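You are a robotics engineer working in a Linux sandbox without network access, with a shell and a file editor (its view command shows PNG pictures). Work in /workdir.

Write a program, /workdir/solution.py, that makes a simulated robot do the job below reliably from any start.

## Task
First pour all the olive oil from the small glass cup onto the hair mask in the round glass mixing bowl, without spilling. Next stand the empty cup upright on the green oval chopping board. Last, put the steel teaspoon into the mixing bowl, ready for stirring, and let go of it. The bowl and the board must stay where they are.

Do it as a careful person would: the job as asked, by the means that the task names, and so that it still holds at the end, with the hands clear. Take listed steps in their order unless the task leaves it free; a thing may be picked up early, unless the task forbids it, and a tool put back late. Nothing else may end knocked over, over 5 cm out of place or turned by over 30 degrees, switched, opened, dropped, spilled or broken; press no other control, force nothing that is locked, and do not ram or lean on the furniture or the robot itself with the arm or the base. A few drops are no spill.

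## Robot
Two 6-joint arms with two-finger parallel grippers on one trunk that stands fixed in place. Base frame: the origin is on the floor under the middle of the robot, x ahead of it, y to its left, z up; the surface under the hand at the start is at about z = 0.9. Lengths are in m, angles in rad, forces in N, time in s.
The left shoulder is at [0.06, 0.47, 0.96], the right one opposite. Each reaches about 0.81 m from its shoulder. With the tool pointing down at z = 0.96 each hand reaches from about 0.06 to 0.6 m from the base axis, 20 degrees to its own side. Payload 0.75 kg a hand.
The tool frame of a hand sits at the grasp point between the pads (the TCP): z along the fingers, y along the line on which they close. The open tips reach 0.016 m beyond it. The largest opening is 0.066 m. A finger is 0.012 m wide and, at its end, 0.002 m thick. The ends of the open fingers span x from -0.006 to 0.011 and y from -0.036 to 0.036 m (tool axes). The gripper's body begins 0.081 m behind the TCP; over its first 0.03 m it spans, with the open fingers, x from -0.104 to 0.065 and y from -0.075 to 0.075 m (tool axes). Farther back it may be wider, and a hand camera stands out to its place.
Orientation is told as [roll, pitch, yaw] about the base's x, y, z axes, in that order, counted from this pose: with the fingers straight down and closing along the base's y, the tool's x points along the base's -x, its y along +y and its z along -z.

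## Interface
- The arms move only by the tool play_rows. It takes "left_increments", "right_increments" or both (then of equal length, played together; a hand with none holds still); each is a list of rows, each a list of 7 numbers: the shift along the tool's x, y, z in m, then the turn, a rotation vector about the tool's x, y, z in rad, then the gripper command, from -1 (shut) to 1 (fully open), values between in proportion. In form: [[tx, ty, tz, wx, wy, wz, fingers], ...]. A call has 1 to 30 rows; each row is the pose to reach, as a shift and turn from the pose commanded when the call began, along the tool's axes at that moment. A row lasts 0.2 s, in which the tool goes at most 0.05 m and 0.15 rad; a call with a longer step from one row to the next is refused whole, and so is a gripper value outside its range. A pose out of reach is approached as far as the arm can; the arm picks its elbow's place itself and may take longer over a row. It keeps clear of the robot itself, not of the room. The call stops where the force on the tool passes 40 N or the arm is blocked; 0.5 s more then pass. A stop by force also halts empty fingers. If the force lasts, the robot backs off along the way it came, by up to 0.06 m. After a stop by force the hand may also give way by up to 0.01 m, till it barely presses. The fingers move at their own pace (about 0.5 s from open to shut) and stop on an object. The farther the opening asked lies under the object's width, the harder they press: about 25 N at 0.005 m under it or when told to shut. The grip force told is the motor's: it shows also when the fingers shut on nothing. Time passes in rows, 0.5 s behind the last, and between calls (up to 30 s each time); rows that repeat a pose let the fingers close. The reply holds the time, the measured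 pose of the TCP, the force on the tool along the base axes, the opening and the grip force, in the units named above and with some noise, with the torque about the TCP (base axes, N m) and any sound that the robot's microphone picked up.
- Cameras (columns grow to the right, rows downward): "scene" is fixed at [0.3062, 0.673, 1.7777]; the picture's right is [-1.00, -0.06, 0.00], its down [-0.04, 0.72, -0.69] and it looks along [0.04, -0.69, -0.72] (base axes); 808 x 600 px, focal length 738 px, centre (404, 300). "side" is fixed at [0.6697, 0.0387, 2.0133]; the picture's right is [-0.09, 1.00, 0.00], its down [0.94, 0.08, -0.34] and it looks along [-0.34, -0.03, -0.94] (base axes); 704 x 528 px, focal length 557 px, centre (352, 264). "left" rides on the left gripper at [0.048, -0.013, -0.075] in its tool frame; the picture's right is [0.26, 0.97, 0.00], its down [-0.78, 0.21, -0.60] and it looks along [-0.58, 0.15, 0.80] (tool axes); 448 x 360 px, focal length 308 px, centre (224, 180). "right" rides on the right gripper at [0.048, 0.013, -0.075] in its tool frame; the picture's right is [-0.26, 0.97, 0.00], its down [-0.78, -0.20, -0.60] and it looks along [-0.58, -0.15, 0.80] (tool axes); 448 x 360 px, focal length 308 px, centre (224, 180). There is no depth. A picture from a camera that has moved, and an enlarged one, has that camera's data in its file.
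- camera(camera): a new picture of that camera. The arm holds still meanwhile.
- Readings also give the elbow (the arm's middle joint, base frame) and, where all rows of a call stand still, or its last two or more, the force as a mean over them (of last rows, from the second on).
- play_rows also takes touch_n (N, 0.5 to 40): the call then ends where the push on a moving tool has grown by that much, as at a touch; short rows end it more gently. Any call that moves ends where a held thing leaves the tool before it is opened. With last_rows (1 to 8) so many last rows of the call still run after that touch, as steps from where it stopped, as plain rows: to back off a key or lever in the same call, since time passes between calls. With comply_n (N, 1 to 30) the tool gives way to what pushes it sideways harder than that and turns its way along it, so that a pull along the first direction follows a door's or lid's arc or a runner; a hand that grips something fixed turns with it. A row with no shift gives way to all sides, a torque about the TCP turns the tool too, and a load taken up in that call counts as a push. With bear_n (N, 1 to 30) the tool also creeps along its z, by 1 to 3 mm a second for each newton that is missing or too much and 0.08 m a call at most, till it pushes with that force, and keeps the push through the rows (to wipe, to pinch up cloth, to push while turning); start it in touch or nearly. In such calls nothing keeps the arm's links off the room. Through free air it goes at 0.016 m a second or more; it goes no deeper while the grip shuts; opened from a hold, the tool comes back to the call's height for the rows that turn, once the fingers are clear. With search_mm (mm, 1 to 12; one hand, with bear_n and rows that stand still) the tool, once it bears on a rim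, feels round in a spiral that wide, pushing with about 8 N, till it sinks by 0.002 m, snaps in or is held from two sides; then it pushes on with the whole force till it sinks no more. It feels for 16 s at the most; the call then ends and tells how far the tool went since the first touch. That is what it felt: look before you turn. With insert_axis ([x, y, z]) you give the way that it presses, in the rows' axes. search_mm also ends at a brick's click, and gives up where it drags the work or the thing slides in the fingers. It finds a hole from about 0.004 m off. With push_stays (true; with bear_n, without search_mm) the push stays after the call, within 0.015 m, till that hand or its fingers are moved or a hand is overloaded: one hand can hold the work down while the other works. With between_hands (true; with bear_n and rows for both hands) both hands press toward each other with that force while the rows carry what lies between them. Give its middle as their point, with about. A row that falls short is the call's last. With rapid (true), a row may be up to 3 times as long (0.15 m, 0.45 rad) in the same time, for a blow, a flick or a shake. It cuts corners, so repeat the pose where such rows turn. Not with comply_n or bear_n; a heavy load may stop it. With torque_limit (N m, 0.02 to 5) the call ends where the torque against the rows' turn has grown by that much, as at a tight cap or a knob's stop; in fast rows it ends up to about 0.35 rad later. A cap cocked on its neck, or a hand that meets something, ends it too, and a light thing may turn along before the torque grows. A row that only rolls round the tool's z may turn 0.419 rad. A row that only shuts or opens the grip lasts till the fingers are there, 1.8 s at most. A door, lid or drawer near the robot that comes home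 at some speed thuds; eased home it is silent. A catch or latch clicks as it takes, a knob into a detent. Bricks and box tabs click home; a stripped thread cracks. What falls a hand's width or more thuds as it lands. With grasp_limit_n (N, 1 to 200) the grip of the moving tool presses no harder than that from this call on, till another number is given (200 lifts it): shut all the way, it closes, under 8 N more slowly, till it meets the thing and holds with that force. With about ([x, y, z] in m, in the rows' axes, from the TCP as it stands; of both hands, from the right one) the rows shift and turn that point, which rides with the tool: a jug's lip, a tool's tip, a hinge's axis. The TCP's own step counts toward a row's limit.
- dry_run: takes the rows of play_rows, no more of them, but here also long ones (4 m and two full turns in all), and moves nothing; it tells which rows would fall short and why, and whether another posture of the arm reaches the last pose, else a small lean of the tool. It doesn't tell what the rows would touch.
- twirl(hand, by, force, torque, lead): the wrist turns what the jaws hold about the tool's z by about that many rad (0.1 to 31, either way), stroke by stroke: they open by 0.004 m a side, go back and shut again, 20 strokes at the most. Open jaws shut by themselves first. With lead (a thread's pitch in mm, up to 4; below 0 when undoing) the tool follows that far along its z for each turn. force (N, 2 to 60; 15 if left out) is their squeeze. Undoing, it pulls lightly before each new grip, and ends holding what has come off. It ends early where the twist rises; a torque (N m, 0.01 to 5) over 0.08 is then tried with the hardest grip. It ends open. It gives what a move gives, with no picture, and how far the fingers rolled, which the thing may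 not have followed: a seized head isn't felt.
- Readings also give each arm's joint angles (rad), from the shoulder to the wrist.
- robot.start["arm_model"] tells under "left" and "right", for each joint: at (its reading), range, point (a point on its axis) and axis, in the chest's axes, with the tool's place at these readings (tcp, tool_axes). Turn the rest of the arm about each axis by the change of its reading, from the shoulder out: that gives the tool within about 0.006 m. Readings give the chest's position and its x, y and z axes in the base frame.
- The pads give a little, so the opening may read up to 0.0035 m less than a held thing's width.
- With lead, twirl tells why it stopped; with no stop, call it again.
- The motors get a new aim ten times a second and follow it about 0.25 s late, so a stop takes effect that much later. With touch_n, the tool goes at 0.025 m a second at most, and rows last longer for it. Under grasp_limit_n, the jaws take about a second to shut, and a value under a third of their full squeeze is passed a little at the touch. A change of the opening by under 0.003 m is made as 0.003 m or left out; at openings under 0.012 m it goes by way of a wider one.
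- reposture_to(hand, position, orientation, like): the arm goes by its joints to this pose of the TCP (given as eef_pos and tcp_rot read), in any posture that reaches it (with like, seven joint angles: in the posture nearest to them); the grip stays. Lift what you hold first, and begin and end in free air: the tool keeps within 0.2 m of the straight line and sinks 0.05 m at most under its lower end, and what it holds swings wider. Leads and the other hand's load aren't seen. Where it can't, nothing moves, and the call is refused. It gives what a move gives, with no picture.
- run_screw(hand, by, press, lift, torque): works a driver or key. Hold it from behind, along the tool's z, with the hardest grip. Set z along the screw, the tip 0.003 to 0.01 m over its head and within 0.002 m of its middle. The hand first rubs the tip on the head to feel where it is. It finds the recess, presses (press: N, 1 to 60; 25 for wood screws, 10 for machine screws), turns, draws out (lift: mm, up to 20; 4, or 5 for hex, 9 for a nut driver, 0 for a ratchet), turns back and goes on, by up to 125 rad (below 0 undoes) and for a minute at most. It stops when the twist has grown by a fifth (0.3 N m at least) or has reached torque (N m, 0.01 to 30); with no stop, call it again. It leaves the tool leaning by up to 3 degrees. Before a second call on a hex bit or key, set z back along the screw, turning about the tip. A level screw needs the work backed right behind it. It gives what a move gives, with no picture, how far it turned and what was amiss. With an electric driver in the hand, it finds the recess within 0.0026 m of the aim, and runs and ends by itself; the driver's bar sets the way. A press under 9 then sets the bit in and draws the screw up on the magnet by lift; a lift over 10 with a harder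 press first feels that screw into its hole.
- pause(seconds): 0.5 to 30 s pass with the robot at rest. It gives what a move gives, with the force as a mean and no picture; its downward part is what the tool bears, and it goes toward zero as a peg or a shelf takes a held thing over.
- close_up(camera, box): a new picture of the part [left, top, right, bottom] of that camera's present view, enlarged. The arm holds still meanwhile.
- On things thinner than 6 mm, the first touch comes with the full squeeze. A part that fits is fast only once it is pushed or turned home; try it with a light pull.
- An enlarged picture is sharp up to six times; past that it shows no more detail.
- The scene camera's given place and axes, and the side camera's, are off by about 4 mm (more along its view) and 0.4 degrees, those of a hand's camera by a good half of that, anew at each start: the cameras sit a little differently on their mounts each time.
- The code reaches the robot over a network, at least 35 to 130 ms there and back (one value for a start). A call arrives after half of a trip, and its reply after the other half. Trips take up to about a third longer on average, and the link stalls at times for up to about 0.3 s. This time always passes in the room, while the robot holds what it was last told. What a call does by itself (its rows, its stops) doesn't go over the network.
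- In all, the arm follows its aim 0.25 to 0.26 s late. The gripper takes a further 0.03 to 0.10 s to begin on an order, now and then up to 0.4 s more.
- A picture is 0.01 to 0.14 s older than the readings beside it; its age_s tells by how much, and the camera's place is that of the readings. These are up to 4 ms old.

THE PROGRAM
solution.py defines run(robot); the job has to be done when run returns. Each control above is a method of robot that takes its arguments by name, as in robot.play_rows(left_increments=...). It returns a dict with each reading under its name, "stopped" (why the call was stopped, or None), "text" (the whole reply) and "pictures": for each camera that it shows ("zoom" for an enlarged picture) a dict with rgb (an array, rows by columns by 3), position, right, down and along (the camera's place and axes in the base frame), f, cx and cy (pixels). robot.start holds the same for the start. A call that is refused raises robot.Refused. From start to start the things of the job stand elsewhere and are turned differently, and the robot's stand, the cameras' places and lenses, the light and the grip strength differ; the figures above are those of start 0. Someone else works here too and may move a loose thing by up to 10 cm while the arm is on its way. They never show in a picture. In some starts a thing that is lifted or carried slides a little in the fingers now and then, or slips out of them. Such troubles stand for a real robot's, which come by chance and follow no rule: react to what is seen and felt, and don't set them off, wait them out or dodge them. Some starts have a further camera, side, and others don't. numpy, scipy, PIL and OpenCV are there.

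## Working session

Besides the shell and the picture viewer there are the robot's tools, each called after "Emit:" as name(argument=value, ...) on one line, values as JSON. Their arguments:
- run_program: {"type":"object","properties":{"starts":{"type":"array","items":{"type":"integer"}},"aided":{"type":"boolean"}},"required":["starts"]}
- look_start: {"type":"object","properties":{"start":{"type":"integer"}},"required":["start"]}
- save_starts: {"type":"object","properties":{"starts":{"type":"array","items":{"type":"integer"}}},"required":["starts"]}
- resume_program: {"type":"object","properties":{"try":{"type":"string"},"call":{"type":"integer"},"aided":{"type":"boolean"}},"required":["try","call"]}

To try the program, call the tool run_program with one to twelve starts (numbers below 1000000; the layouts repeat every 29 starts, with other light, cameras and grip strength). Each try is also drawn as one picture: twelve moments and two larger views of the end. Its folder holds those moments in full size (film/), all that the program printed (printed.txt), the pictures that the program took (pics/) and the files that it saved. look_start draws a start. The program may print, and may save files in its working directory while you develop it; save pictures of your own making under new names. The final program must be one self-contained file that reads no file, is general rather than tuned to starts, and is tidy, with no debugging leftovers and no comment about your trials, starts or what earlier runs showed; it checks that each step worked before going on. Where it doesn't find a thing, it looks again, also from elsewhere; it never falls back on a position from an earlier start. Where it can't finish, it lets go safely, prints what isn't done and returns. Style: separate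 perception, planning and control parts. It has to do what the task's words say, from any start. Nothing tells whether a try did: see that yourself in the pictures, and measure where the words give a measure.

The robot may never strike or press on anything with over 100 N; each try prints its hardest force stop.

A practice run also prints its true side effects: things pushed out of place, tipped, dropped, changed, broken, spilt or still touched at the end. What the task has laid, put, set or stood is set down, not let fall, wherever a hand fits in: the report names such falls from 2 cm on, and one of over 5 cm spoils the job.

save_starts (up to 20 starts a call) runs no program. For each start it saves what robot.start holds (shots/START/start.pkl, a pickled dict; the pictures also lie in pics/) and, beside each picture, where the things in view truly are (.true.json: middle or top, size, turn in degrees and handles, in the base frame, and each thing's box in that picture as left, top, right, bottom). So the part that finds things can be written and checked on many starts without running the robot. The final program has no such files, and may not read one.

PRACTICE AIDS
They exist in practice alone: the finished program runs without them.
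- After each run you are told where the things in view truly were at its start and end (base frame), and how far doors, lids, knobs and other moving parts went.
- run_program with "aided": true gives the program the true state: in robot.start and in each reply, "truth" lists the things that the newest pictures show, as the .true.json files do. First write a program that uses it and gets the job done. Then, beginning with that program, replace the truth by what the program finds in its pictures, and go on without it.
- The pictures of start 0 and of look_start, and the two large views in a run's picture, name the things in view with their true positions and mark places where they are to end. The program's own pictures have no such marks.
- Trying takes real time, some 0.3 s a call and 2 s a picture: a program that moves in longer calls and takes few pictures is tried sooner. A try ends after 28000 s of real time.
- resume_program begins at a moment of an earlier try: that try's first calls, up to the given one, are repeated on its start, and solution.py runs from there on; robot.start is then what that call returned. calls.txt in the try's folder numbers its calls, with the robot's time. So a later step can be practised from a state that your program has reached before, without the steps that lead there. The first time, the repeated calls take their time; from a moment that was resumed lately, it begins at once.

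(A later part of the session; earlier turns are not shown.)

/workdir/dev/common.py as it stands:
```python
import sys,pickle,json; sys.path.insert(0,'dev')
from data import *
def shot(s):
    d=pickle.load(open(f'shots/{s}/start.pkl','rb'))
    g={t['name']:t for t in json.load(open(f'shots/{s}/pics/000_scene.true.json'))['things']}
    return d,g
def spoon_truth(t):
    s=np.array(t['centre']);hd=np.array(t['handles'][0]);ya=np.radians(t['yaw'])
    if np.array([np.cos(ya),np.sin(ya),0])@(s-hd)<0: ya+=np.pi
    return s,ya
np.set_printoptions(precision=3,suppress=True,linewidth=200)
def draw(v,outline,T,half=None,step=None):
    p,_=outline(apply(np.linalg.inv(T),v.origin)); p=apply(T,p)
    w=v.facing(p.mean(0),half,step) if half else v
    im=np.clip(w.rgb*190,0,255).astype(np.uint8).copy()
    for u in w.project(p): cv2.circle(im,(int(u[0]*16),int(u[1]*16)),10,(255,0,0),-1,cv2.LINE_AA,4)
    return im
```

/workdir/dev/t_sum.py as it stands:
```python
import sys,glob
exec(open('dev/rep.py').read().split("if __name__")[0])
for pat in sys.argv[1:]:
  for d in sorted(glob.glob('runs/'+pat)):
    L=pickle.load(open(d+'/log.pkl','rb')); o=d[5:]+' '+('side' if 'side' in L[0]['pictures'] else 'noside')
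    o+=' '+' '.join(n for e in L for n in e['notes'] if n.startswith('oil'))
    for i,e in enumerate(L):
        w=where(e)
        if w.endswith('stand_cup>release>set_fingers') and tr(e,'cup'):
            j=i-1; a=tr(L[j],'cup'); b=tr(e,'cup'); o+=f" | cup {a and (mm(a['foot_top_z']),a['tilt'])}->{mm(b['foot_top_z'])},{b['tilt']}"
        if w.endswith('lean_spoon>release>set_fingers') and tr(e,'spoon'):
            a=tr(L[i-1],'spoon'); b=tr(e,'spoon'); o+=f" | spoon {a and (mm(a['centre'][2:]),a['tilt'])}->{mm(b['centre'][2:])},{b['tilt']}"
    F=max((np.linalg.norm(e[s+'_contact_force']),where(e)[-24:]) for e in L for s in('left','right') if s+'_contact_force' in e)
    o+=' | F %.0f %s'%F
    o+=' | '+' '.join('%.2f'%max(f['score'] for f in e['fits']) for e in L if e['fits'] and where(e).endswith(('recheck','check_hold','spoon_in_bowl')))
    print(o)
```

```bash
cd /workdir; cat src/c_planning.py src/d_control.py
```

```text
# ======================================================================================
# Planning: poses and paths that the arm reaches and that keep clear of things.
# A hold is the pose of the held thing in the tool frame.
# ======================================================================================

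class Trouble(Exception):
    """A step did not go as planned."""


class Missing(Trouble):
    """Trying the step again would not help."""


class Kinematics:
    """Closed form model of an arm. Its joints: waist, upper arm and forearm elevation, roll, bend, twist."""

    def __init__(self, model, chest):
        points = np.array(model["point"]) + chest
        self.shoulder = points[1]
        self.upper = np.linalg.norm(points[3] - points[1])
        self.fore = np.linalg.norm(points[5] - points[3])
        self.hand = np.linalg.norm(np.array(model["tcp"]) + chest - points[5])

    def wrist(self, poses):
        return poses[..., :3, 3] - self.hand * poses[..., :3, 2] - self.shoulder

    def slack(self, poses):
        return self.upper + self.fore - np.linalg.norm(self.wrist(poses), axis=-1)

    def joints(self, poses):
        x, y, z = np.moveaxis(self.wrist(poses), -1, 0)
        out, span = np.hypot(x, y), np.sqrt(x * x + y * y + z * z)
        cosine = (self.upper ** 2 + span ** 2 - self.fore ** 2) / (2 * self.upper * span)
        upper = np.arctan2(z, out) + np.arccos(np.clip(cosine, -1, 1))
        fore = np.arctan2(z - self.upper * np.sin(upper), out - self.upper * np.cos(upper))
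        waist = np.arctan2(y, x)
        forearm = Rotation.from_euler("ZY", np.column_stack([waist.ravel(), -fore.ravel()])).as_matrix()
        R = np.swapaxes(forearm.reshape(*waist.shape, 3, 3), -1, -2) @ poses[..., :3, :3]
        roll, twist = np.arctan2(R[..., 1, 2], -R[..., 2, 2]), np.arctan2(R[..., 0, 1], -R[..., 0, 0])
        return np.stack([waist, upper, fore, roll, np.arccos(np.clip(R[..., 0, 2], -1, 1)), twist], -1)

    def tool(self, joints):
        waist, upper, fore, roll, bend, twist = joints
        forearm = Rotation.from_euler("ZY", [waist, -fore]).as_matrix()
        R = forearm @ Rotation.from_euler("XYZ", [roll, bend + np.pi / 2, twist]).as_matrix()
        elbow = self.shoulder + self.upper * (np.cos(upper) * heading(waist) + np.sin(upper) * UP)
        return pose(R, elbow + self.fore * forearm[:, 0] + self.hand * R[:, 2])

    def room(self, paths):
        """How far each pose of the paths is from the arm's limits: 1 and more is easy, under 0 is beyond them."""
        q, slack = self.joints(paths), self.slack(paths)
        jump = np.abs(np.diff(q, axis=-2, prepend=q[..., :1, :])).max(-1)
        return np.min([(slack - 0.004) / 0.035, (q[..., 1] - 0.17) / 0.1, (3.03 - np.abs(q[..., 3])) / 0.3,
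                       (q[..., 4] - 0.15) / 0.35, (2.18 - q[..., 4]) / 0.15, (3.04 - np.abs(q[..., 5])) / 0.04,
                       (2.0 - jump) / 0.5], axis=0)


def block(xs, ys, zs):
    return np.array(list(product(xs, ys, zs)), float)


HAND = np.vstack([block([0], [-0.02, 0.02], [0.016]),
                  block([-0.012, 0.012], [-0.034, 0.034], [-0.02]),
                  block([-0.02, 0.02], [-0.046, 0.046], [-0.05]),
                  block([-0.04, 0, 0.035], np.linspace(-0.075, 0.075, 7), [-0.081, -0.13]),
                  block([-0.104, -0.07], [-0.025, 0.025], [-0.081, -0.13]),
                  block([0.035, 0.065], [-0.035, 0, 0.035], [-0.066, -0.09, -0.115]),
                  circle(0.04, -0.17, 8), circle(0.04, -0.23, 8)])
BODIES = {"cup": np.vstack([circle(CUP_FOOT, 0, 12), circle(CUP_RIM, CUP_HEIGHT, 12)]),
          "spoon": np.column_stack([SPOON_X, np.zeros(len(SPOON_X)), SPOON_Z])}
# Things to keep clear of, as upright tubes: inner radius, outer radius, height.
TUBES = {"bowl": [(0.072, 0.085, BOWL_HEIGHT), (-1, 0.085, MASK_LEVEL)],
         "cup": [(-1, 0.04, CUP_HEIGHT + BOARD_HEIGHT)],
         "jug": [(-1, 0.11, 0.225)]}

# The height of a thing's point to look at, and the camera's distance from it.
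LOOKS = {"bowl": (0.06, 0.28), "cup": (0.04, 0.22), "spoon": (0, 0.26), "board": (0, 0.34)}

Hold = namedtuple("Hold", "name pose")
# The tool's pose in the spoon's frame and the x at which it grips. A pinch that is not square only serves to slide it.
Pinch = namedtuple("Pinch", "pose x square")

RIM_PINCH_DEPTH, RIM_PINCH_RADIUS = 0.004, 0.035
RIM_CLEARANCE = 0.028  # this far back from the pinch, the fingertips are still just over the rim
CUP_LIP = np.array([0, -CUP_RIM, CUP_HEIGHT])
POUR_TILTS = np.radians(np.arange(0, 116, 5))
POUR_GAP = 0.025
CARRY_GAPS = {"cup": 0.03, "spoon": 0.048}  # they allow for the thing drooping in the fingers
CARRY_SLOPE = 1.0
# Where on the handle and at what pitch to grip, best first.
SPOON_GRIPS = [(-0.012, -0.15), (-0.012, -0.3), (-0.012, 0), (-0.012, -0.45), (-0.025, -0.15), (-0.025, 0),
               (-0.025, 0.15), (-0.025, -0.3), (0, -0.3), (0, -0.45)]
FINGERTIPS = np.array([0, 0, 0.016])
SPOON_TIP = np.array([0.062, 0, 0.004])
SPOON_SLOPES = np.radians([46, 49, 43])


def body(hold):
    """Points all over the hand and what it holds, in the tool frame."""
    return np.vstack([HAND, apply(hold.pose, BODIES[hold.name])]) if hold else HAND


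def hand_axes(azimuth, pitch):
    """Fingers pointing down, then pitched towards the azimuth; they close across it."""
    return turn(azimuth * UP) @ turn([0, -pitch, 0]) @ DOWN_AXES


def rim_pinch(pitch):
    """The tool's pose, in the cup's frame, when it pinches the wall on the cup's +y side."""
    return pose(turn([-CUP_FLARE, 0, 0]) @ hand_axes(0, pitch), [0, RIM_PINCH_RADIUS, CUP_HEIGHT - RIM_PINCH_DEPTH])


def handle_pinch(x, pitch, azimuth, roll):
    """The tool's pose, in the spoon's frame, with the fingertips on the counter beside the handle."""
    return pinned(turn([roll, 0, 0]) @ hand_axes(azimuth, pitch), FINGERTIPS, np.array([x, 0, 0]))


def spoon_pinches():
    """The ways to pinch the handle, with their costs. A square pinch has the camera on the head's side."""
    for (rank, (x, pitch)), yaw in product(enumerate(SPOON_GRIPS), np.linspace(-0.2, 0.2, 11)):
        yield 0.1 * rank + 8 * abs(yaw), Pinch(handle_pinch(x, pitch, np.pi + yaw, 0), x, True)
    slants = (0, 0.25, -0.25, 0.5, -0.5)
    for x, side, pitch, yaw, roll in product((-0.012, 0.01, -0.035, -0.055), (np.pi, 0), slants, slants, slants):
        cost = 5 + 20 * abs(x + 0.012) + abs(pitch) + 3 * abs(yaw) + 3 * abs(roll)
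        yield cost, Pinch(handle_pinch(x, pitch, side + yaw, roll), x, False)


class Planner:
    """Chooses the motions of one arm among the things whose places are known."""

    def __init__(self, kinematics, places):
        self.kin, self.places = kinematics, places

    def azimuth(self, place):
        return bearing(place[:3, 3] - self.kin.shoulder)

    def clearance(self, paths, points, ignore):
        world = points @ np.swapaxes(paths[..., :3, :3], -1, -2) + paths[..., None, :3, 3]
        gaps = [] if "counter" in ignore else [world[..., 2] - TABLE_Z]
        for name, tubes in TUBES.items():
            if name in self.places and name not in ignore:
                r = np.linalg.norm(world[..., :2] - self.places[name][:2, 3], axis=-1)
                for inner, outer, height in tubes:
                    aside, above = np.maximum(r - outer, inner - r), world[..., 2] - TABLE_Z - height
                    outside = np.hypot(np.maximum(aside, 0), np.maximum(above, 0))
                    gaps.append(outside + np.minimum(np.maximum(aside, above), 0))
        return np.min(gaps, axis=0).min(-1) if gaps else np.ones(paths.shape[:-2])

    def cheapest(self, what, options, margin=0.04, hold=None, ignore=()):
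        """Of options (cost, path, result), the result whose path is cheap, easy for the arm and clear of things."""
        if not options:
            raise Trouble(f"no way to {what}")
        costs, paths, results = zip(*options)
        paths, ignore = np.array(paths), (*ignore, hold and hold.name)
        room = np.array([self.kin.room(paths), self.clearance(paths, body(hold), ignore) / margin]).min(-1)
        costs = costs + 4 * (np.maximum(1 - room, 0) ** 2).sum(0) + np.where(room.min(0) < 0, np.inf, 0)
        if np.isinf(costs.min()):
            raise Trouble(f"no free way to {what}")
        return results[costs.argmin()]

    def above(self, start, height):
        """The pose this much higher, drawn towards the shoulder where the arm would be too short for it."""
        poses = [shifted(start, height * UP - draw * heading(self.azimuth(start))) for draw in np.linspace(0, 0.08, 9)]
        return next((T for T in poses if self.kin.slack(T) > 0.02), poses[-1])

    def transit(self, start, goal, hold=None):
        """A path by the joints, arched upwards as far as needed."""
        a, b = self.kin.joints(np.array([start, goal]))
        options = []
        for arch in (0, 0.1, 0.2, 0.35, 0.5):
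            lift = np.array([0, arch, arch, 0, 0, 0])
            path = [self.kin.tool(a + s * (b - a) + np.sin(np.pi * s) * lift) for s in np.linspace(0, 1, 25)[1:-1]]
            options.append((arch, path[2:-2], path + [goal]))
        return self.cheapest("move the hand", options, 0.05, hold)

    def look(self, place, name, hold):
        """A tool pose whose camera has the named thing at the place in view, clear of the fingers."""
        height, reach = LOOKS[name]
        options = []
        for yaw, pitch, far in product((0, -0.4, 0.4), (0.1, 0.3, 0.45, 0.6, 0.8), (1, 0.85)):
            sight = np.array([0.048, 0, -0.075]) + far * reach * np.array([-0.39, 0, 0.92])
            T = pinned(hand_axes(self.azimuth(place) + yaw, pitch), sight, place[:3, 3] + height * UP)
            options.append((abs(yaw) + abs(pitch - 0.3) + 3 * (1 - far), [T], T))
        return self.cheapest("look from above", options, 0.06, hold)

    def cup_pinch(self, cup, bowl):
        """The pinch, in the cup's frame, and the direction to come from, such that the bowl stays in reach."""
        options = []
        for yaw, pitch in product(np.linspace(-0.9, 0.9, 13), np.radians([32, 38, 44])):
            azimuth, pinch = self.azimuth(cup) + yaw, rim_pinch(pitch)
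            grasp = pose(turn(azimuth * UP), cup[:3, 3]) @ pinch
            pouring = pour_pose(bowl, Hold("cup", inverse(pinch)), self.azimuth(bowl) - 0.4, 0, 0.02, 0)
            path = [grasp, shifted(grasp, 0.06 * UP), shifted(grasp, -0.1 * grasp[:3, 2])]
            strain = max(0, 0.7 - self.kin.room(np.array([pouring]))[0])
            options.append((0.5 * abs(yaw) + pitch + 2 * strain, path, (pinch, azimuth)))
        return self.cheapest("reach the cup", options, 0.025, ignore=("cup", "counter"))

    def pour(self, bowl, hold):
        """The tool's poses from the first to the last tilt of the cup over the bowl."""
        options = []
        for yaw, short, lean in product(np.linspace(-0.9, 0.45, 10), np.linspace(0, 0.03, 4), (0, 0.1, 0.2, 0.3)):
            path = [pour_pose(bowl, hold, self.azimuth(bowl) + yaw, tilt, short, lean) for tilt in POUR_TILTS]
            options.append((0.3 * abs(yaw + 0.3) + 1000 * (short + CUP_RIM * lean) ** 2 + 3 * lean, path, path))
        return self.cheapest("pour", options, 0.03, hold, ignore=("bowl",))

    def hug(self, path, hold):
        """The path at the least heights that keep the hand and its load clear; its ends stay as they are."""
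        path = np.array(path)
        ends = path[[0, -1], 2, 3]
        heights = ends.min() + np.linspace(0, 0.18, 37)
        raised = np.repeat(path[:, None], len(heights), 1)
        raised[..., 2, 3] = heights
        clear = self.clearance(raised, body(hold), (hold.name, "jug")) > CARRY_GAPS[hold.name]
        needed = heights[clear.argmax(1)]
        needed[[0, -1]] = ends
        apart = np.linalg.norm(path[:, None, :2, 3] - path[None, :, :2, 3], axis=-1)
        path[1:-1, 2, 3] = (needed - CARRY_SLOPE * apart).max(1)[1:-1]
        return path

    def carry(self, start, goal, hold):
        """A path on which the held thing stays low, yet goes over everything in between."""
        options = []
        swing = bearing(goal[:3, 1]) - bearing(start[:3, 1])
        for yaw, draw in product(swing + 2 * np.pi * np.array([0, 1, -1]), (0, 0.04, 0.08)):
            lean = turn_vector(start[:3, :3].T @ turn(-yaw * UP) @ goal[:3, :3])
            path = []
            for s in np.linspace(0, 1, 31):
                T = pose(turn(s * yaw * UP) @ start[:3, :3] @ turn(s * s * lean), blend(start, goal, s)[:3, 3])
                path.append(shifted(T, -draw * 2 * np.sqrt(s * (1 - s)) * heading(self.azimuth(T))))
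            path = self.hug(path, hold)
            options.append((0.3 * abs(yaw) + 4 * draw, path[2:-2], list(path[1:])))
        return self.cheapest(f"carry the {hold.name}", options, 0.02, hold, ignore=("counter",))

    def set_down(self, spot, hold):
        """The tool's pose with the held cup upright on the spot."""
        options = []
        for yaw in np.linspace(-1.2, 1.2, 17):
            T = pose(turn((self.azimuth(spot) + yaw) * UP), spot[:3, 3]) @ inverse(hold.pose)
            path = [shifted(T, -0.02 * UP), shifted(T, 0.09 * UP)]
            options.append((0.3 * abs(yaw + 0.4), path, T))
        return self.cheapest("set the cup down", options, 0.03, hold, ignore=("counter",))

    def spoon_pinch(self, spoon, height, start=None):
        """How to pinch the handle from this height. From a given start, the wrist is not to unwind."""
        options = []
        for cost, pinch in spoon_pinches():
            grasp = spoon @ pinch.pose
            if start is None or np.ptp(self.kin.joints(np.array([start, grasp]))[:, 5]) < 2:
                options.append((cost, [shifted(grasp, height * UP), grasp], pinch))
        return self.cheapest("reach the spoon", options, 0.015, ignore=("counter",))

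    def draw_clear(self, start, pinch):
        """A tool pose to which the pinched spoon can be slid, so that it can then be taken squarely."""
        options, square = [], inverse(pinch.pose) @ handle_pinch(*SPOON_GRIPS[0], np.pi, 0)
        for way, far, yaw in product(np.linspace(-2.8, 0.4, 9), (0.06, 0.1, 0.14), np.linspace(-1.2, 1.2, 5)):
            goal = pose(turn(yaw * UP) @ start[:3, :3], start[:3, 3] + far * heading(way) + 0.003 * UP)
            spoon = apply(goal @ inverse(pinch.pose), BODIES["spoon"])
            grasp = np.array([shifted(goal @ square, 0.07 * UP), goal @ square])
            ease = min(self.kin.room(grasp).min(), self.clearance(grasp, HAND, ("counter",)).min() / 0.03, 1)
            if WORK_LOW[0] + 0.13 < spoon[:, 0].min():
                path = [blend(start, goal, s) for s in (0.25, 0.5, 0.75, 1)]
                options.append((10 * far + 0.5 * abs(yaw) - 4 * ease, path, goal))
        return self.cheapest("draw the spoon clear", options, 0.015, ignore=("counter",))

    def put_in(self, bowl, azimuth, hold):
        """The tool's pose for letting the spoon go, at a slope that leaves the hand clear of the rim."""
        poses = np.array([spoon_rest(bowl, azimuth, slope) @ inverse(hold.pose) for slope in SPOON_SLOPES])
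        return poses[np.minimum(self.clearance(poses, HAND, ("counter",)), 0.015).argmax()]

    def spoon_azimuth(self, bowl, hold):
        """The direction in which the spoon's handle is to lean on the bowl's rim."""
        options = []
        for yaw in np.linspace(-1.2, 1.2, 17):
            azimuth = self.azimuth(bowl) + yaw
            path = [over_bowl(self.put_in(bowl, azimuth, hold), azimuth, height) for height in (0, 0.04, 0.1)]
            options.append((0.3 * abs(yaw), path, azimuth))
        return self.cheapest("put the spoon in", options, 0.03, hold, ignore=("counter", "bowl"))


def pour_pose(bowl, hold, azimuth, tilt, short, lean):
    """The tool's pose with the cup tilted sideways and its lip over the bowl's middle.

    For a far bowl, the lip may stay short of the middle and the cup may lean back."""
    R = turn(azimuth * UP) @ turn([0, -lean, 0]) @ turn([tilt, 0, 0])
    lip = apply(bowl, BOWL_HEIGHT * UP) + turn(azimuth * UP) @ [-short, -0.008, 0]
    T = pinned(R, CUP_LIP, lip) @ inverse(hold.pose)
    gap = apply(T, body(hold))[:, 2].min() - lip[2]
    return shifted(T, (np.interp(tilt, [0.4, 0.8], [CARRY_GAPS["cup"] + 0.005, POUR_GAP]) - gap) * UP)


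def over_bowl(rest, azimuth, height):
    """A pose on the spoon's way down into the bowl, which leads away from the rim."""
    return shifted(rest, height * (UP - 0.3 * heading(azimuth)))


def spoon_rest(bowl, azimuth, slope):
    """The spoon's pose with its tip on the bowl's floor and its handle rising towards the azimuth."""
    R = turn((azimuth + np.pi) * UP) @ turn([0, slope, 0])
    return bowl @ pinned(R, SPOON_TIP, (BOWL_FLOOR + 0.005) * UP)


# ======================================================================================
# Control: one arm. Its soft joints trail the aim, so moves carry the present lag along.
# ======================================================================================

FULL_OPENING = 0.066
OPENINGS = {"cup": 0.036, "spoon": 0.032}
GRIP_WIDTHS = {"cup": (0.001, 0.014), "spoon": (0.0035, 0.012)}
PROBE_STEP = 0.0035
TOUCH_FORCE, REST_FORCE = 10, 4
ROW_TIME = 0.2


class Arm:
    def __init__(self, robot, side, places):
        self.robot, self.side, self.reply = robot, side, robot.start
        self.plan = Planner(Kinematics(robot.start["arm_model"][side], robot.start["chest position"]), places)
        self.home = pose(DOWN_AXES, self.plan.kin.shoulder + [0.24, 0, 0.2])
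        self.aim, self.opening = self.tool, FULL_OPENING
        self.hold = self.pickup = None

    @property
    def tool(self):
        R = Rotation.from_euler("xyz", self.reply[f"{self.side}_tcp_rot"]).as_matrix() @ DOWN_AXES
        return pose(R, self.reply[f"{self.side}_eef_pos"])

    @property
    def width(self):
        return self.reply[f"{self.side}_grip_width"]

    @property
    def push(self):
        return self.reply[f"{self.side}_contact_force"][2]

    def view(self):
        return View(self.robot.camera(camera=self.side)["pictures"][self.side])

    def play(self, aims):
        """Goes through the aims, one a row, and notices when it is stopped or loses its load."""
        for first in range(0, len(aims), 30):
            batch, grip = aims[first:first + 30], 2 * self.opening / FULL_OPENING - 1
            steps = [inverse(self.aim) @ T for T in batch]
            rows = [[*D[:3, 3].tolist(), *turn_vector(D[:3, :3]).tolist(), grip] for D in steps]
            try:
                self.reply = self.robot.play_rows(**{f"{self.side}_increments": rows})
            except self.robot.Refused as refusal:
                raise Trouble(f"a move was refused: {refusal}") from refusal
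            stopped, short = self.reply["stopped"] or "", "out of reach" in self.reply["text"]
            self.aim = self.tool if stopped or short else batch[-1]
            if self.hold and "left the tool" in stopped:
                name, self.hold = self.hold.name, None
                self.plan.places[name] = pose(np.eye(3), [*self.tool[:2, 3], TABLE_Z])
                raise Trouble(f"the {name} slipped out of the fingers")
            if stopped or distance(self.aim, batch[-1]) > 0.02 or angle(self.aim, batch[-1]) > 0.1:
                raise Trouble(stopped or "a pose was out of reach")

    def follow(self, path, speed=0.1, rate=0.5, keep_lag=True):
        """Follows the poses, starting and ending gently."""
        lag, twist = self.aim[:3, 3] - self.tool[:3, 3], self.aim[:3, :3] @ self.tool[:3, :3].T
        if keep_lag and np.linalg.norm(lag) < 0.04:
            path = [pose(twist @ T[:3, :3], T[:3, 3] + lag) for T in path]
        path = [self.aim, *path]
        times = np.cumsum([0] + [max(distance(A, B) / speed, angle(A, B) / rate, 1e-6) for A, B in zip(path, path[1:])])
        s = np.linspace(0, 1, int(times[-1] * 1.5 / ROW_TIME) + 2)[1:]
        marks = np.interp(s * s * (3 - 2 * s) * times[-1], times, np.arange(len(path)))
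        legs = np.minimum(marks.astype(int), len(path) - 2)
        self.play([blend(path[i], path[i + 1], mark - i) for i, mark in zip(legs, marks)])

    def reach(self, goal, speed=0.08, tolerance=0.002, tries=4):
        """Goes straight to the goal and corrects until the readings agree with it."""
        for _ in range(tries):
            if distance(self.tool, goal) < tolerance and angle(self.tool, goal) < 0.025:
                break
            self.follow([goal], speed)

    def rise(self, height):
        self.reach(self.plan.above(self.tool, height), 0.06, 0.008, 2)

    def travel(self, goal):
        self.follow(self.plan.transit(self.tool, goal, self.hold), 0.1 if self.hold else 0.2, 0.7, keep_lag=False)

    def carry(self, goal):
        self.follow(self.plan.carry(self.tool, goal, self.hold))

    def sidestep(self, aside):
        """Moves this far along the line on which the fingers close, until the readings agree."""
        way, start = self.tool[:3, 1], self.tool[:3, 3]
        for _ in range(4):
            rest = aside - (self.tool[:3, 3] - start) @ way
            if abs(rest) < 0.0008:
                break
            self.play([shifted(self.aim, rest * way)])

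    def touch_down(self, free, depth):
        """Sinks by free, then in small steps until the hand stays behind and is pushed back; then eases off."""
        self.follow([shifted(self.tool, -free * UP)], 0.04)
        for _ in range(int(depth / PROBE_STEP)):
            before = self.tool[2, 3]
            self.play([shifted(self.aim, -PROBE_STEP * share * UP) for share in (0.5, 1)])
            if before - self.tool[2, 3] < 0.2 * PROBE_STEP and self.push > TOUCH_FORCE:
                break
        else:
            raise Trouble("no support was felt under the hand")
        for _ in range(5):
            if self.push > REST_FORCE:
                self.play([shifted(self.aim, 0.005 * UP)])

    def set_fingers(self, opening):
        self.opening = opening
        self.play([self.aim] * 5)

    def grasp(self, hold):
        self.set_fingers(0)
        least, most = GRIP_WIDTHS[hold.name]
        if not least < self.width < most:
            raise Trouble(f"the fingers did not close on the {hold.name} as they should")
        self.hold, self.pickup = hold, self.tool

    def release(self, opening):
        if self.hold:
            self.plan.places[self.hold.name] = self.tool @ self.hold.pose
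        self.hold = None
        self.set_fingers(opening)

    def set_back(self):
        """Sets the held thing down where it was taken, and lifts the hand off it."""
        self.carry(shifted(self.pickup, 0.04 * UP))
        self.touch_down(0.016, 0.1)
        self.release(OPENINGS[self.hold.name])
        self.rise(0.07)
```

```bash
cd /workdir; cat src/e_task.py; cat dev/devwrap.py; cat dev/build.sh
```

```text
# ======================================================================================
# The job
# ======================================================================================

TRIES = 8
DRIP_TIME = 4


class Job:
    def __init__(self, robot):
        self.robot, self.places, self.sightings = robot, {}, {}
        self.left, self.right = Arm(robot, "left", self.places), Arm(robot, "right", self.places)
        self.cameras = [name for name in ("scene", "side") if name in robot.start["pictures"]]
        self.pour_target, self.tipped = None, False

    # ---- Looking

    def fixed_views(self):
        return {name: View(self.robot.camera(camera=name)["pictures"][name]) for name in self.cameras}

    def survey(self, *kinds):
        """Updates the places of those things that the fixed cameras show."""
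        views = self.fixed_views()
        for kind in kinds:
            found = {camera: find(view, kind, FIXED_SPREAD) for camera, view in views.items()}
            found = {camera: sighting for camera, sighting in found.items() if sighting}
            if found:
                self.sightings[kind.name] = {camera: sighting.pose for camera, sighting in found.items()}
                self.places[kind.name] = max(found.values(), key=lambda s: s.merit).pose
        if "jug" not in self.places and "bowl" in self.places:
            jug = find_jug(views.values(), [self.places[name] for name in ("bowl", "cup") if name in self.places])
            if jug is not None:
                self.places["jug"] = jug

    def bowl_shift(self):
        """How far the bowl has been moved since the last survey, each fixed camera compared with itself."""
        before, views, shifts = self.sightings.get("bowl", {}), self.fixed_views(), []
        for camera, place in before.items():
            stayed = fit_outline(views[camera], BOWL, place, FIXED_SPREAD)
            shifts.append((stayed.score * stayed.seen + 0.02, stayed.pose[:3, 3] - place[:3, 3]))
            sighting = find(views[camera], BOWL, FIXED_SPREAD, place)
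            if sighting:
                moved = fit_outline(views[camera], BOWL, sighting.pose, FIXED_SPREAD)
                shifts.append((moved.score * moved.seen, moved.pose[:3, 3] - place[:3, 3]))
        shift = max(shifts, key=lambda s: s[0])[1] * [1, 1, 0] if shifts else np.zeros(3)
        if np.linalg.norm(shift) < 0.012:
            return None
        self.sightings["bowl"] = {camera: shifted(place, shift) for camera, place in before.items()}
        self.places["bowl"] = shifted(self.places["bowl"], shift)
        return shift

    def spots(self, arm, kind):
        """Where to look for a thing: where it was, where the fixed cameras see it now, then all over the counter."""
        if kind.name in self.places:
            yield self.places[kind.name]
        if kind.patch:
            if not arm.hold:
                arm.travel(arm.home)
            self.survey(kind)
            if kind.name in self.places:
                yield self.places[kind.name]
        side = np.sign(arm.home[1, 3])
        for y, x in product((0.2, 0.05, 0.35, -0.1, 0.5), (0.38, 0.52)):
            yield pose(np.eye(3), [x, side * y, TABLE_Z])

    def look_at(self, arm, kind, spot):
        """The pose of the thing near the spot as the hand's camera shows it, or None."""
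        spot = pose(np.eye(3), [*spot[:2, 3], TABLE_Z])
        try:
            goal = arm.plan.look(spot, kind.name, arm.hold)
        except Trouble:
            return None
        arm.opening = arm.opening if arm.hold else FULL_OPENING
        arm.travel(goal)
        view = arm.view()
        sighting = find(view, kind, HAND_SPREAD, spot)
        if not sighting and kind in FAINT:
            sighting = find(view, FAINT[kind], HAND_SPREAD, spot)
        return sighting.pose if sighting else None

    def sight(self, arm, kind):
        """The thing's pose, measured by the hand's camera with the thing in the middle of its view."""
        for spot in self.spots(arm, kind):
            place = self.look_at(arm, kind, spot)
            if place is not None and distance(place, spot) > 0.05:
                place = self.look_at(arm, kind, place)
            if place is not None:
                self.places[kind.name] = place
                return place
        raise Missing(f"the {kind.name} was not found")

    def recheck(self, arm, kind, guess, check):
        place = confirm(arm.view(), kind, guess, check)
        if place is None:
            raise Trouble(f"the {kind.name} is not where it was expected")
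        return place

    def check_hold(self, arm, kind):
        """Measures how the thing now lies in the fingers and gives the view. If in doubt, sets the thing back."""
        view, guess = arm.view(), arm.tool @ arm.hold.pose
        if kind is HELD_CUP and confirm(view, kind, guess, CUP_AS_GRIPPED, arm.tool) is not None:
            return view
        place = confirm(view, kind, guess, HELD[kind.name], arm.tool)
        if place is None or arm.width < GRIP_WIDTHS[kind.name][0]:
            arm.set_back()
            raise Trouble(f"the {kind.name} does not lie in the fingers as it should")
        arm.hold = Hold(kind.name, inverse(arm.tool) @ place)
        return view

    # ---- The cup

    def take_cup(self):
        arm = self.left
        cup = self.sight(arm, EMPTY_CUP if self.tipped else CUP)
        pinch, azimuth = arm.plan.cup_pinch(cup, self.places["bowl"])
        cup = upright(cup, CUP_HEIGHT, azimuth)
        backward = 0.2 * UP - (cup @ pinch)[:3, 2]
        arm.opening = OPENINGS["cup"]
        arm.travel(shifted(cup @ pinch, 0.09 * backward))
        for back, check in ((0.055, CUP_AHEAD), (RIM_CLEARANCE, CUP_BELOW), (0, CUP_ASTRIDE)):
            arm.reach(shifted(cup @ pinch, back * backward), 0.05, 0.003)
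            cup = self.recheck(arm, CUP, cup, check)
        arm.reach(cup @ pinch, 0.03)
        arm.grasp(Hold("cup", inverse(pinch)))
        arm.rise(0.04)
        self.check_hold(arm, HELD_CUP)

    def bring_cup_over_bowl(self):
        arm = self.left
        for _ in range(TRIES):
            arm.carry(arm.plan.pour(self.pour_target, arm.hold)[0])
            shift = self.bowl_shift()
            if shift is None:
                return
            self.pour_target = shifted(self.pour_target, shift)
        raise Trouble("the bowl does not stay in one place")

    def tip_cup(self):
        arm = self.left
        self.check_hold(arm, HELD_CUP)
        path = arm.plan.pour(self.pour_target, arm.hold)
        arm.reach(path[0], 0.05, 0.006, 2)
        for first in range(1, len(path), 3):
            arm.follow(path[first:first + 3], rate=0.3)
        self.tipped = True
        self.robot.pause(seconds=DRIP_TIME)
        arm.rise(0.025)
        arm.follow([shifted(T, 0.02 * UP) for T in path[-2::-1]])

    def bring_cup_over_board(self):
        arm = self.left
        rest = arm.plan.set_down(shifted(self.places["board"], BOARD_HEIGHT * UP), arm.hold)
        if distance(arm.tool, rest) > 0.08:
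            arm.carry(shifted(rest, 0.06 * UP))
        arm.reach(shifted(rest, 0.04 * UP), 0.05, 0.006, 2)

    def pour_oil(self):
        arm = self.left
        self.survey(BOWL, BOARD, *([] if self.tipped else [CUP]))
        if "board" not in self.places:
            self.sight(arm, BOARD)
        if not arm.hold:
            self.pour_target = upright(self.sight(arm, BOWL), BOWL_HEIGHT)
            self.take_cup()
        for _ in range(3):
            if self.tipped and oil_share(self.check_hold(arm, HELD_CUP), arm.tool @ arm.hold.pose) < 0.15:
                return
            self.bring_cup_over_bowl()
            self.tip_cup()
            self.survey(BOARD)
            self.bring_cup_over_board()
        raise Missing("oil stays in the cup")

    def stand_cup(self):
        arm = self.left
        if not arm.hold:
            self.take_cup()
        self.bring_cup_over_board()
        arm.touch_down(0.016, 0.08)
        arm.release(OPENINGS["cup"])
        arm.rise(0.06)
        cup = self.sight(arm, EMPTY_CUP)
        arm.travel(arm.home)
        self.survey(BOARD)
        x, y, _ = apply(inverse(self.places["board"]), apply(cup, CUP_HEIGHT * UP))
        if cup[2, 2] < np.cos(0.25) or not oval(0.075, 0.065)(x, y):
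            raise Trouble("the cup does not stand in the middle of the board")

    # ---- The spoon

    def approach_spoon(self):
        """Brings the open fingers over the handle. Gives the spoon's pose and the pinch."""
        arm = self.right
        spoon = on_counter(self.sight(arm, SPOON))
        grasp = spoon @ arm.plan.spoon_pinch(spoon, 0.07).pose
        arm.travel(shifted(grasp, 0.11 * UP + 0.04 * max(grasp[:3, 0] @ spoon[:3, 0], 0) * spoon[:3, 0]))
        spoon = on_counter(self.recheck(arm, SPOON, spoon, SPOON_AHEAD))
        grasp, arm.opening = spoon @ arm.plan.spoon_pinch(spoon, 0.07, arm.tool).pose, OPENINGS["spoon"]
        arm.follow([shifted(grasp, 0.07 * UP)], 0.08)
        arm.reach(shifted(grasp, 0.03 * UP), 0.05, 0.004)
        spoon = on_counter(self.recheck(arm, SPOON, spoon, SPOON_BELOW))
        pinch = arm.plan.spoon_pinch(spoon, 0.012, arm.tool)
        arm.reach(shifted(spoon @ pinch.pose, 0.012 * UP), 0.03, 0.003, 2)
        return spoon, pinch

    def straddle_handle(self, spoon, pinch):
        """Puts the fingertips on the counter with the handle midway, since a push from one side would roll it over."""
        arm = self.right
        for look in range(4):
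            view = arm.view()
            handle = handle_middle(view, spoon, pinch.x)
            if handle is None:
                raise Trouble("the spoon's handle does not show between the fingers")
            aside = apply(inverse(arm.tool), handle)[1] - fingers_middle(view, arm.tool, arm.width)
            if look and abs(aside) < 0.0012:
                return
            arm.sidestep(aside)
            arm.touch_down(0, 0.05)

    def take_spoon(self):
        arm = self.right
        spoon, pinch = self.approach_spoon()
        self.straddle_handle(spoon, pinch)
        if not pinch.square:
            goal = arm.plan.draw_clear(arm.tool, pinch)
            arm.set_fingers(0)
            arm.reach(goal, 0.04, 0.01, 2)
            self.places["spoon"] = on_counter(arm.tool @ inverse(pinch.pose))
            raise Trouble("the spoon lay too close to other things")
        arm.grasp(Hold("spoon", inverse(pinch.pose)))
        arm.rise(0.04)
        self.check_hold(arm, SPOON)

    def lean_spoon(self, bowl):
        """Lets the held spoon down until its tip is on the bowl's floor, and leans it on the rim."""
        arm = self.right
        azimuth = arm.plan.spoon_azimuth(bowl, arm.hold)
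        arm.carry(over_bowl(arm.plan.put_in(bowl, azimuth, arm.hold), azimuth, 0.09))
        if self.bowl_shift() is not None:
            raise Trouble("the bowl has been moved")
        self.check_hold(arm, SPOON)
        rest = arm.plan.put_in(bowl, azimuth, arm.hold)
        arm.reach(over_bowl(rest, azimuth, 0.04), 0.05, 0.004, 3)
        arm.reach(rest, 0.03, 0.003, 2)
        arm.release(0.024)
        arm.rise(0.07)

    def spoon_in_bowl(self):
        """Whether the handle shows rising from the mask, in a look at the bowl's far side or at its near side."""
        arm, bowl = self.right, self.places["bowl"]
        arm.opening = FULL_OPENING
        for beyond in (0.04, -0.02):
            arm.travel(arm.plan.look(shifted(bowl, beyond * heading(arm.plan.azimuth(bowl))), "bowl", None))
            if shows_handle(arm.view(), bowl):
                return True
        return False

    def put_spoon(self):
        arm = self.right
        if arm.hold or arm.pickup is None or not self.spoon_in_bowl():
            self.survey(BOWL, *([] if arm.hold else [SPOON]))
            bowl = upright(self.sight(arm, BOWL), BOWL_HEIGHT, 0)
            if not arm.hold:
                self.take_spoon()
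            self.lean_spoon(bowl)
            if not self.spoon_in_bowl():
                raise Trouble("the spoon does not show in the bowl")
        arm.travel(arm.home)

    # ---- Going on and giving up

    def step_back(self, arm, grip_anew):
        """Frees an empty hand from whatever it is at, and lifts the hand. To grip anew, sets its load back first."""
        try:
            if not arm.hold and arm.opening < OPENINGS["spoon"]:
                arm.release(OPENINGS["spoon"])
            if arm.tool[2, 3] < TABLE_Z + 0.15:
                arm.rise(0.03 if arm.hold else 0.08)
            if arm.hold and grip_anew:
                arm.set_back()
        except Trouble:
            pass

    def attempt(self, step, arm):
        """Does the step, beginning anew after a mishap. Gives None, or the reason why it stays undone."""
        reason = None
        for _ in range(TRIES):
            try:
                return step()
            except Missing as missing:
                return str(missing)
            except Trouble as trouble:
                self.step_back(arm, grip_anew=str(trouble) == reason)
                reason = str(trouble)
        return reason

    def withdraw(self, arm):
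        """Sets a held thing back and takes the hand away."""
        if arm.hold:
            arm.set_back()
        if distance(arm.tool, arm.home) > 0.04:
            arm.travel(arm.home)


def run(robot):
    job = Job(robot)
    steps = [("pour the oil onto the hair mask", job.pour_oil, job.left),
             ("stand the cup on the board", job.stand_cup, job.left),
             ("put the teaspoon into the bowl", job.put_spoon, job.right)]
    for arm in (job.right, job.left):
        job.attempt(lambda: job.withdraw(arm), arm)
    for number, (_, step, arm) in enumerate(steps):
        reason = job.attempt(step, arm)
        if reason:
            job.attempt(lambda: job.withdraw(arm), arm)
            print(f"Not done ({reason}): " + "; ".join(name for name, _, _ in steps[number:]))
            return
    print("Done: the oil is poured, the cup stands on the board, the teaspoon is in the bowl.")


# ---- dev wrapper
import pickle, sys, traceback
np.set_printoptions(precision=4, suppress=True, linewidth=200)
LOG = []
HIDE_SIDE = False
class Logged:
    def __init__(self, robot):
        self._r = robot; self.start = dict(robot.start); self.Refused = robot.Refused
        self._add("start", {}, robot.start)
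        if HIDE_SIDE: self.start["pictures"] = {k: v for k, v in robot.start["pictures"].items() if k != "side"}
    def _add(self, name, kw, r):
        e = {k: v for k, v in r.items() if k not in ("pictures", "text")}
        e["pictures"] = {c: {k: v for k, v in p.items() if k != "rgb"} for c, p in r["pictures"].items()}
        st = [f for f in traceback.extract_stack()[:-2] if f.filename.endswith("solution.py")]
        e["call"], e["kw"], e["text"], e["fits"], e["notes"] = name, kw, r["text"], [], []
        e["where"] = [f"{f.name}:{f.lineno}" for f in st]
        LOG.append(e)
    def __getattr__(self, name):
        def f(**kw):
            r = getattr(self._r, name)(**kw); self._add(name, kw, r); return r
        return f
_fit, _run, _play, _Tinit = fit_outline, run, Arm.play, Trouble.__init__
def fit_outline(view, kind, guess, spread, pivot=None):
    f = _fit(view, kind, guess, spread, pivot)
    LOG[-1]["fits"].append(dict(kind=kind.name, guess=guess, spread=spread, pose=f.pose, score=f.score, seen=f.seen, origin=view.origin))
    return f
_oil = oil_share
def oil_share(view, cup):
    x = _oil(view, cup); LOG[-1]["notes"].append("oil %.2f" % x); return x
def _p(self, aims, **o):
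    try: return _play(self, aims, **o)
    finally: LOG[-1].update(side=self.side, aim=self.aim, hold=self.hold and tuple(self.hold), places=dict(self.plan.places))
Arm.play = _p
def _t(self, *a):
    _Tinit(self, *a); LOG[-1]["notes"].append(str(a[0])); print("trouble at", len(LOG) - 1, str(a[0])[:100])
Trouble.__init__ = _t
def run(robot):
    try: _run(Logged(robot))
    finally: pickle.dump(LOG, open("log.pkl", "wb"))
#!/bin/bash
# build.sh final | dev | noside
cd /workdir
cat src/[a-e]_*.py > solution.py
[ "$1" != final ] && cat dev/devwrap.py >> solution.py
[ "$1" = noside ] && sed -i 's/^HIDE_SIDE = False/HIDE_SIDE = True/' solution.py
python3 -c "exec(open('solution.py').read())" && wc -l solution.py
```

```bash
cd /workdir; ls runs/029_start120; cat runs/029_start120/printed.txt; cat dev/rep.py; cat dev/show.py; python3 dev/t_sum.py '029_*'
```

```text
calls.txt
film
film.png
log.pkl
pics
printed.txt
solution.py
trouble at 100 the spoon slipped out of the fingers
trouble at 162 the spoon lay too close to other things
trouble at 197 the spoon slipped out of the fingers
trouble at 255 the spoon does not lie in the fingers as it should
trouble at 275 the spoon is not where it was expected
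trouble at 331 the spoon does not show in the bowl
trouble at 383 the fingers did not close on the spoon as they should
trouble at 421 the fingers did not close on the spoon as they should
Not done (the fingers did not close on the spoon as they should): put the teaspoon into the bowl
import sys
for f in 'a_geometry b_perception c_planning'.split(): exec(open(f'src/{f}.py').read())
exec(open('dev/common.py').read())
NAMES={'cup':'small glass cup','bowl':'glass mixing bowl','board':'oval chopping board','spoon':'teaspoon'}
def tool(r,side): return pose(Rotation.from_euler('xyz',r[side+'_tcp_rot']).as_matrix()@DOWN_AXES,r[side+'_eef_pos'])
def mm(v): return '['+' '.join('%d'%round(x*1000) for x in v)+']'
def tr(e,k):
    for t in e.get('truth',[]) or []:
        if t['name']==NAMES[k]: return t
def where(e): return '>'.join(w.split(':')[0] for w in e['where'] if w.split(':')[0] not in('run','play','_p','follow','view','f','<listcomp>','attempt','fixed_views'))
if __name__=='__main__':
    run=sys.argv[1]; lo,hi=(int(sys.argv[2]),int(sys.argv[3])) if len(sys.argv)>2 else (0,9999)
    L=pickle.load(open(f'runs/{run}/log.pkl','rb'))
    for i,e in enumerate(L):
        if not lo<=i<=hi: continue
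        o=f"{i} {where(e)[-34:]} {e['kw'].get('camera','')}"
        if 'side' in e:
            s=e['side']; T=tool(e,s); o+=f" t{e['t']:.0f} {mm(T[:3,3])} lag{mm(e['aim'][:3,3]-T[:3,3])} w{e[s+'_grip_width']*1000:.1f} Fz{e[s+'_contact_force'][2]:.0f}"+(' STOP' if e['stopped'] else '')
            t=tr(e,'cup' if s=='left' else 'spoon')
            if t: o+=f" | {mm(t['centre'])} tilt {t['tilt']} z{mm(t['foot_top_z'])}"
        for f in e['fits']:
            if f['score']<.09 and len(e['fits'])>1: continue
            d=f['pose']@inverse(f['guess']); c={'cup':[0,0,.051],'bowl':[0,0,.07],'spoon':[0,0,0]}[f['kind']]
            o+=f" {{{f['kind']} {f['score']:.2f} {f['seen']:.2f} {mm(apply(f['pose'],c))} d{mm(apply(f['pose'],c)-apply(f['guess'],c))} r{np.degrees(turn_vector(d[:3,:3])).round().astype(int)}}}"
        print(o,*e['notes'])
import sys
exec(open('dev/rep.py').read().split("if __name__")[0])
KINDS={'cup':CUP,'bowl':BOWL,'spoon':SPOON}
# show.py cols width run:i,j,k run:...
ims=[];lab=[]
for a in sys.argv[3:]:
    run,idx=a.split(':'); L=load('runs/'+run)
    for i in map(int,idx.split(',')):
        e=L[i]
        for c,p in e['pictures'].items():
            v=View(p); im=p['rgb'].copy(); sc=''
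            fits=[f for x in L[i:i+2] for f in x['fits'] if np.allclose(f['origin'],v.origin)] if c in('scene','side') else e['fits']
            for f in fits:
                if f['score']<.09 and len(fits)>1: continue
                pts,_=KINDS[f['kind']].outline(apply(inverse(f['pose']),v.origin)); sc+=' %.2f'%f['score']
                for u in v.project(apply(f['pose'],pts)):
                    if abs(u).max()<2000: cv2.circle(im,(int(u[0]*16),int(u[1]*16)),16,(255,0,0),-1,cv2.LINE_AA,4)
            if c in('scene','side'):
                u=v.project(np.array([.44,-.05,.95])).astype(int); im=im[max(0,u[1]-140):u[1]+140,max(0,u[0]-175):u[0]+175]
            ims.append(im); lab.append(f"{run[-7:]} {i}{sc}")
grid(ims,int(sys.argv[1]),int(sys.argv[2]),labels=lab)
029_start112 side oil 0.00 | cup ('[903 961]', 5)->[905 956],0 | spoon ('[960]', 43)->[948],39 | F 30 pour_oil>tip_cup | 0.18 0.17 0.28 0.26 0.23 0.27 0.16 0.17 0.40 0.37 0.25
029_start113 side oil 0.00 | cup ('[902 963]', 6)->[905 956],0 | spoon ('[966]', 51)->[946],37 | F 29 pour_oil>tip_cup | 0.21 0.25 0.26 0.26 0.26 0.29 0.20 0.07 0.16 0.16 0.30 0.33 0.24
029_start120 side oil 0.00 | cup ('[900 968]', 10)->[905 956],0 | spoon ('[941]', 147)->[908],176 | F 31 pour_oil>tip_cup | 0.17 0.23 0.23 0.26 0.27 0.28 0.23 0.25 0.34 0.25 0.20 0.19 0.19 0.24 0.20 0.18 0.21 0.41 0.24 0.20 0.13 0.18 0.37 0.21 0.25 0.21 0.17 0.07 0.25 0.20 0.17 0.19 0.41 0.20 0.07 0.06 0.07 0.07 0.15 0.15 0.16 0.14 0.09 0.15
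029_start121 side oil 0.00 | cup ('[901 966]', 10)->[905 956],0 | spoon ('[960]', 46)->[947],39 | F 32 pour_oil>tip_cup | 0.23 0.20 0.20 0.27 0.27 0.23 0.15 0.10 0.17 0.21 0.40 0.39 0.24
029_start122 side oil 0.00 | cup ('[905 956]', 0)->[905 956],0 | spoon ('[955]', 45)->[948],40 | F 32 pour_oil>tip_cup | 0.23 0.18 0.22 0.26 0.24 0.23 0.19 0.06 0.15 0.17 0.38 0.38 0.25
029_start123 side oil 0.00 | cup ('[904 957]', 1)->[905 956],0 | spoon ('[957]', 50)->[945],36 | F 29 oon>sight>look_at>travel | 0.23 0.21 0.23 0.26 0.25 0.27 0.27 0.24 0.35 0.39 0.24
029_start124 side oil 0.00 | cup ('[904 960]', 4)->[905 956],0 | spoon ('[963]', 44)->[949],40 | F 37 step_back>rise>reach | 0.20 0.24 0.23 0.27 0.27 0.23 0.13 0.19 0.43 0.24 0.21 0.14 0.19 0.44 0.41 0.24 0.21 0.14 0.19 0.39 0.36 0.23
029_start125 side oil 0.00 | cup ('[900 969]', 11)->[904 957],1 | spoon ('[956]', 42)->[947],38 | F 35 pour_oil>tip_cup | 0.18 0.22 0.23 0.23 0.23 0.23 0.17 0.16 0.35 0.40 0.24
```

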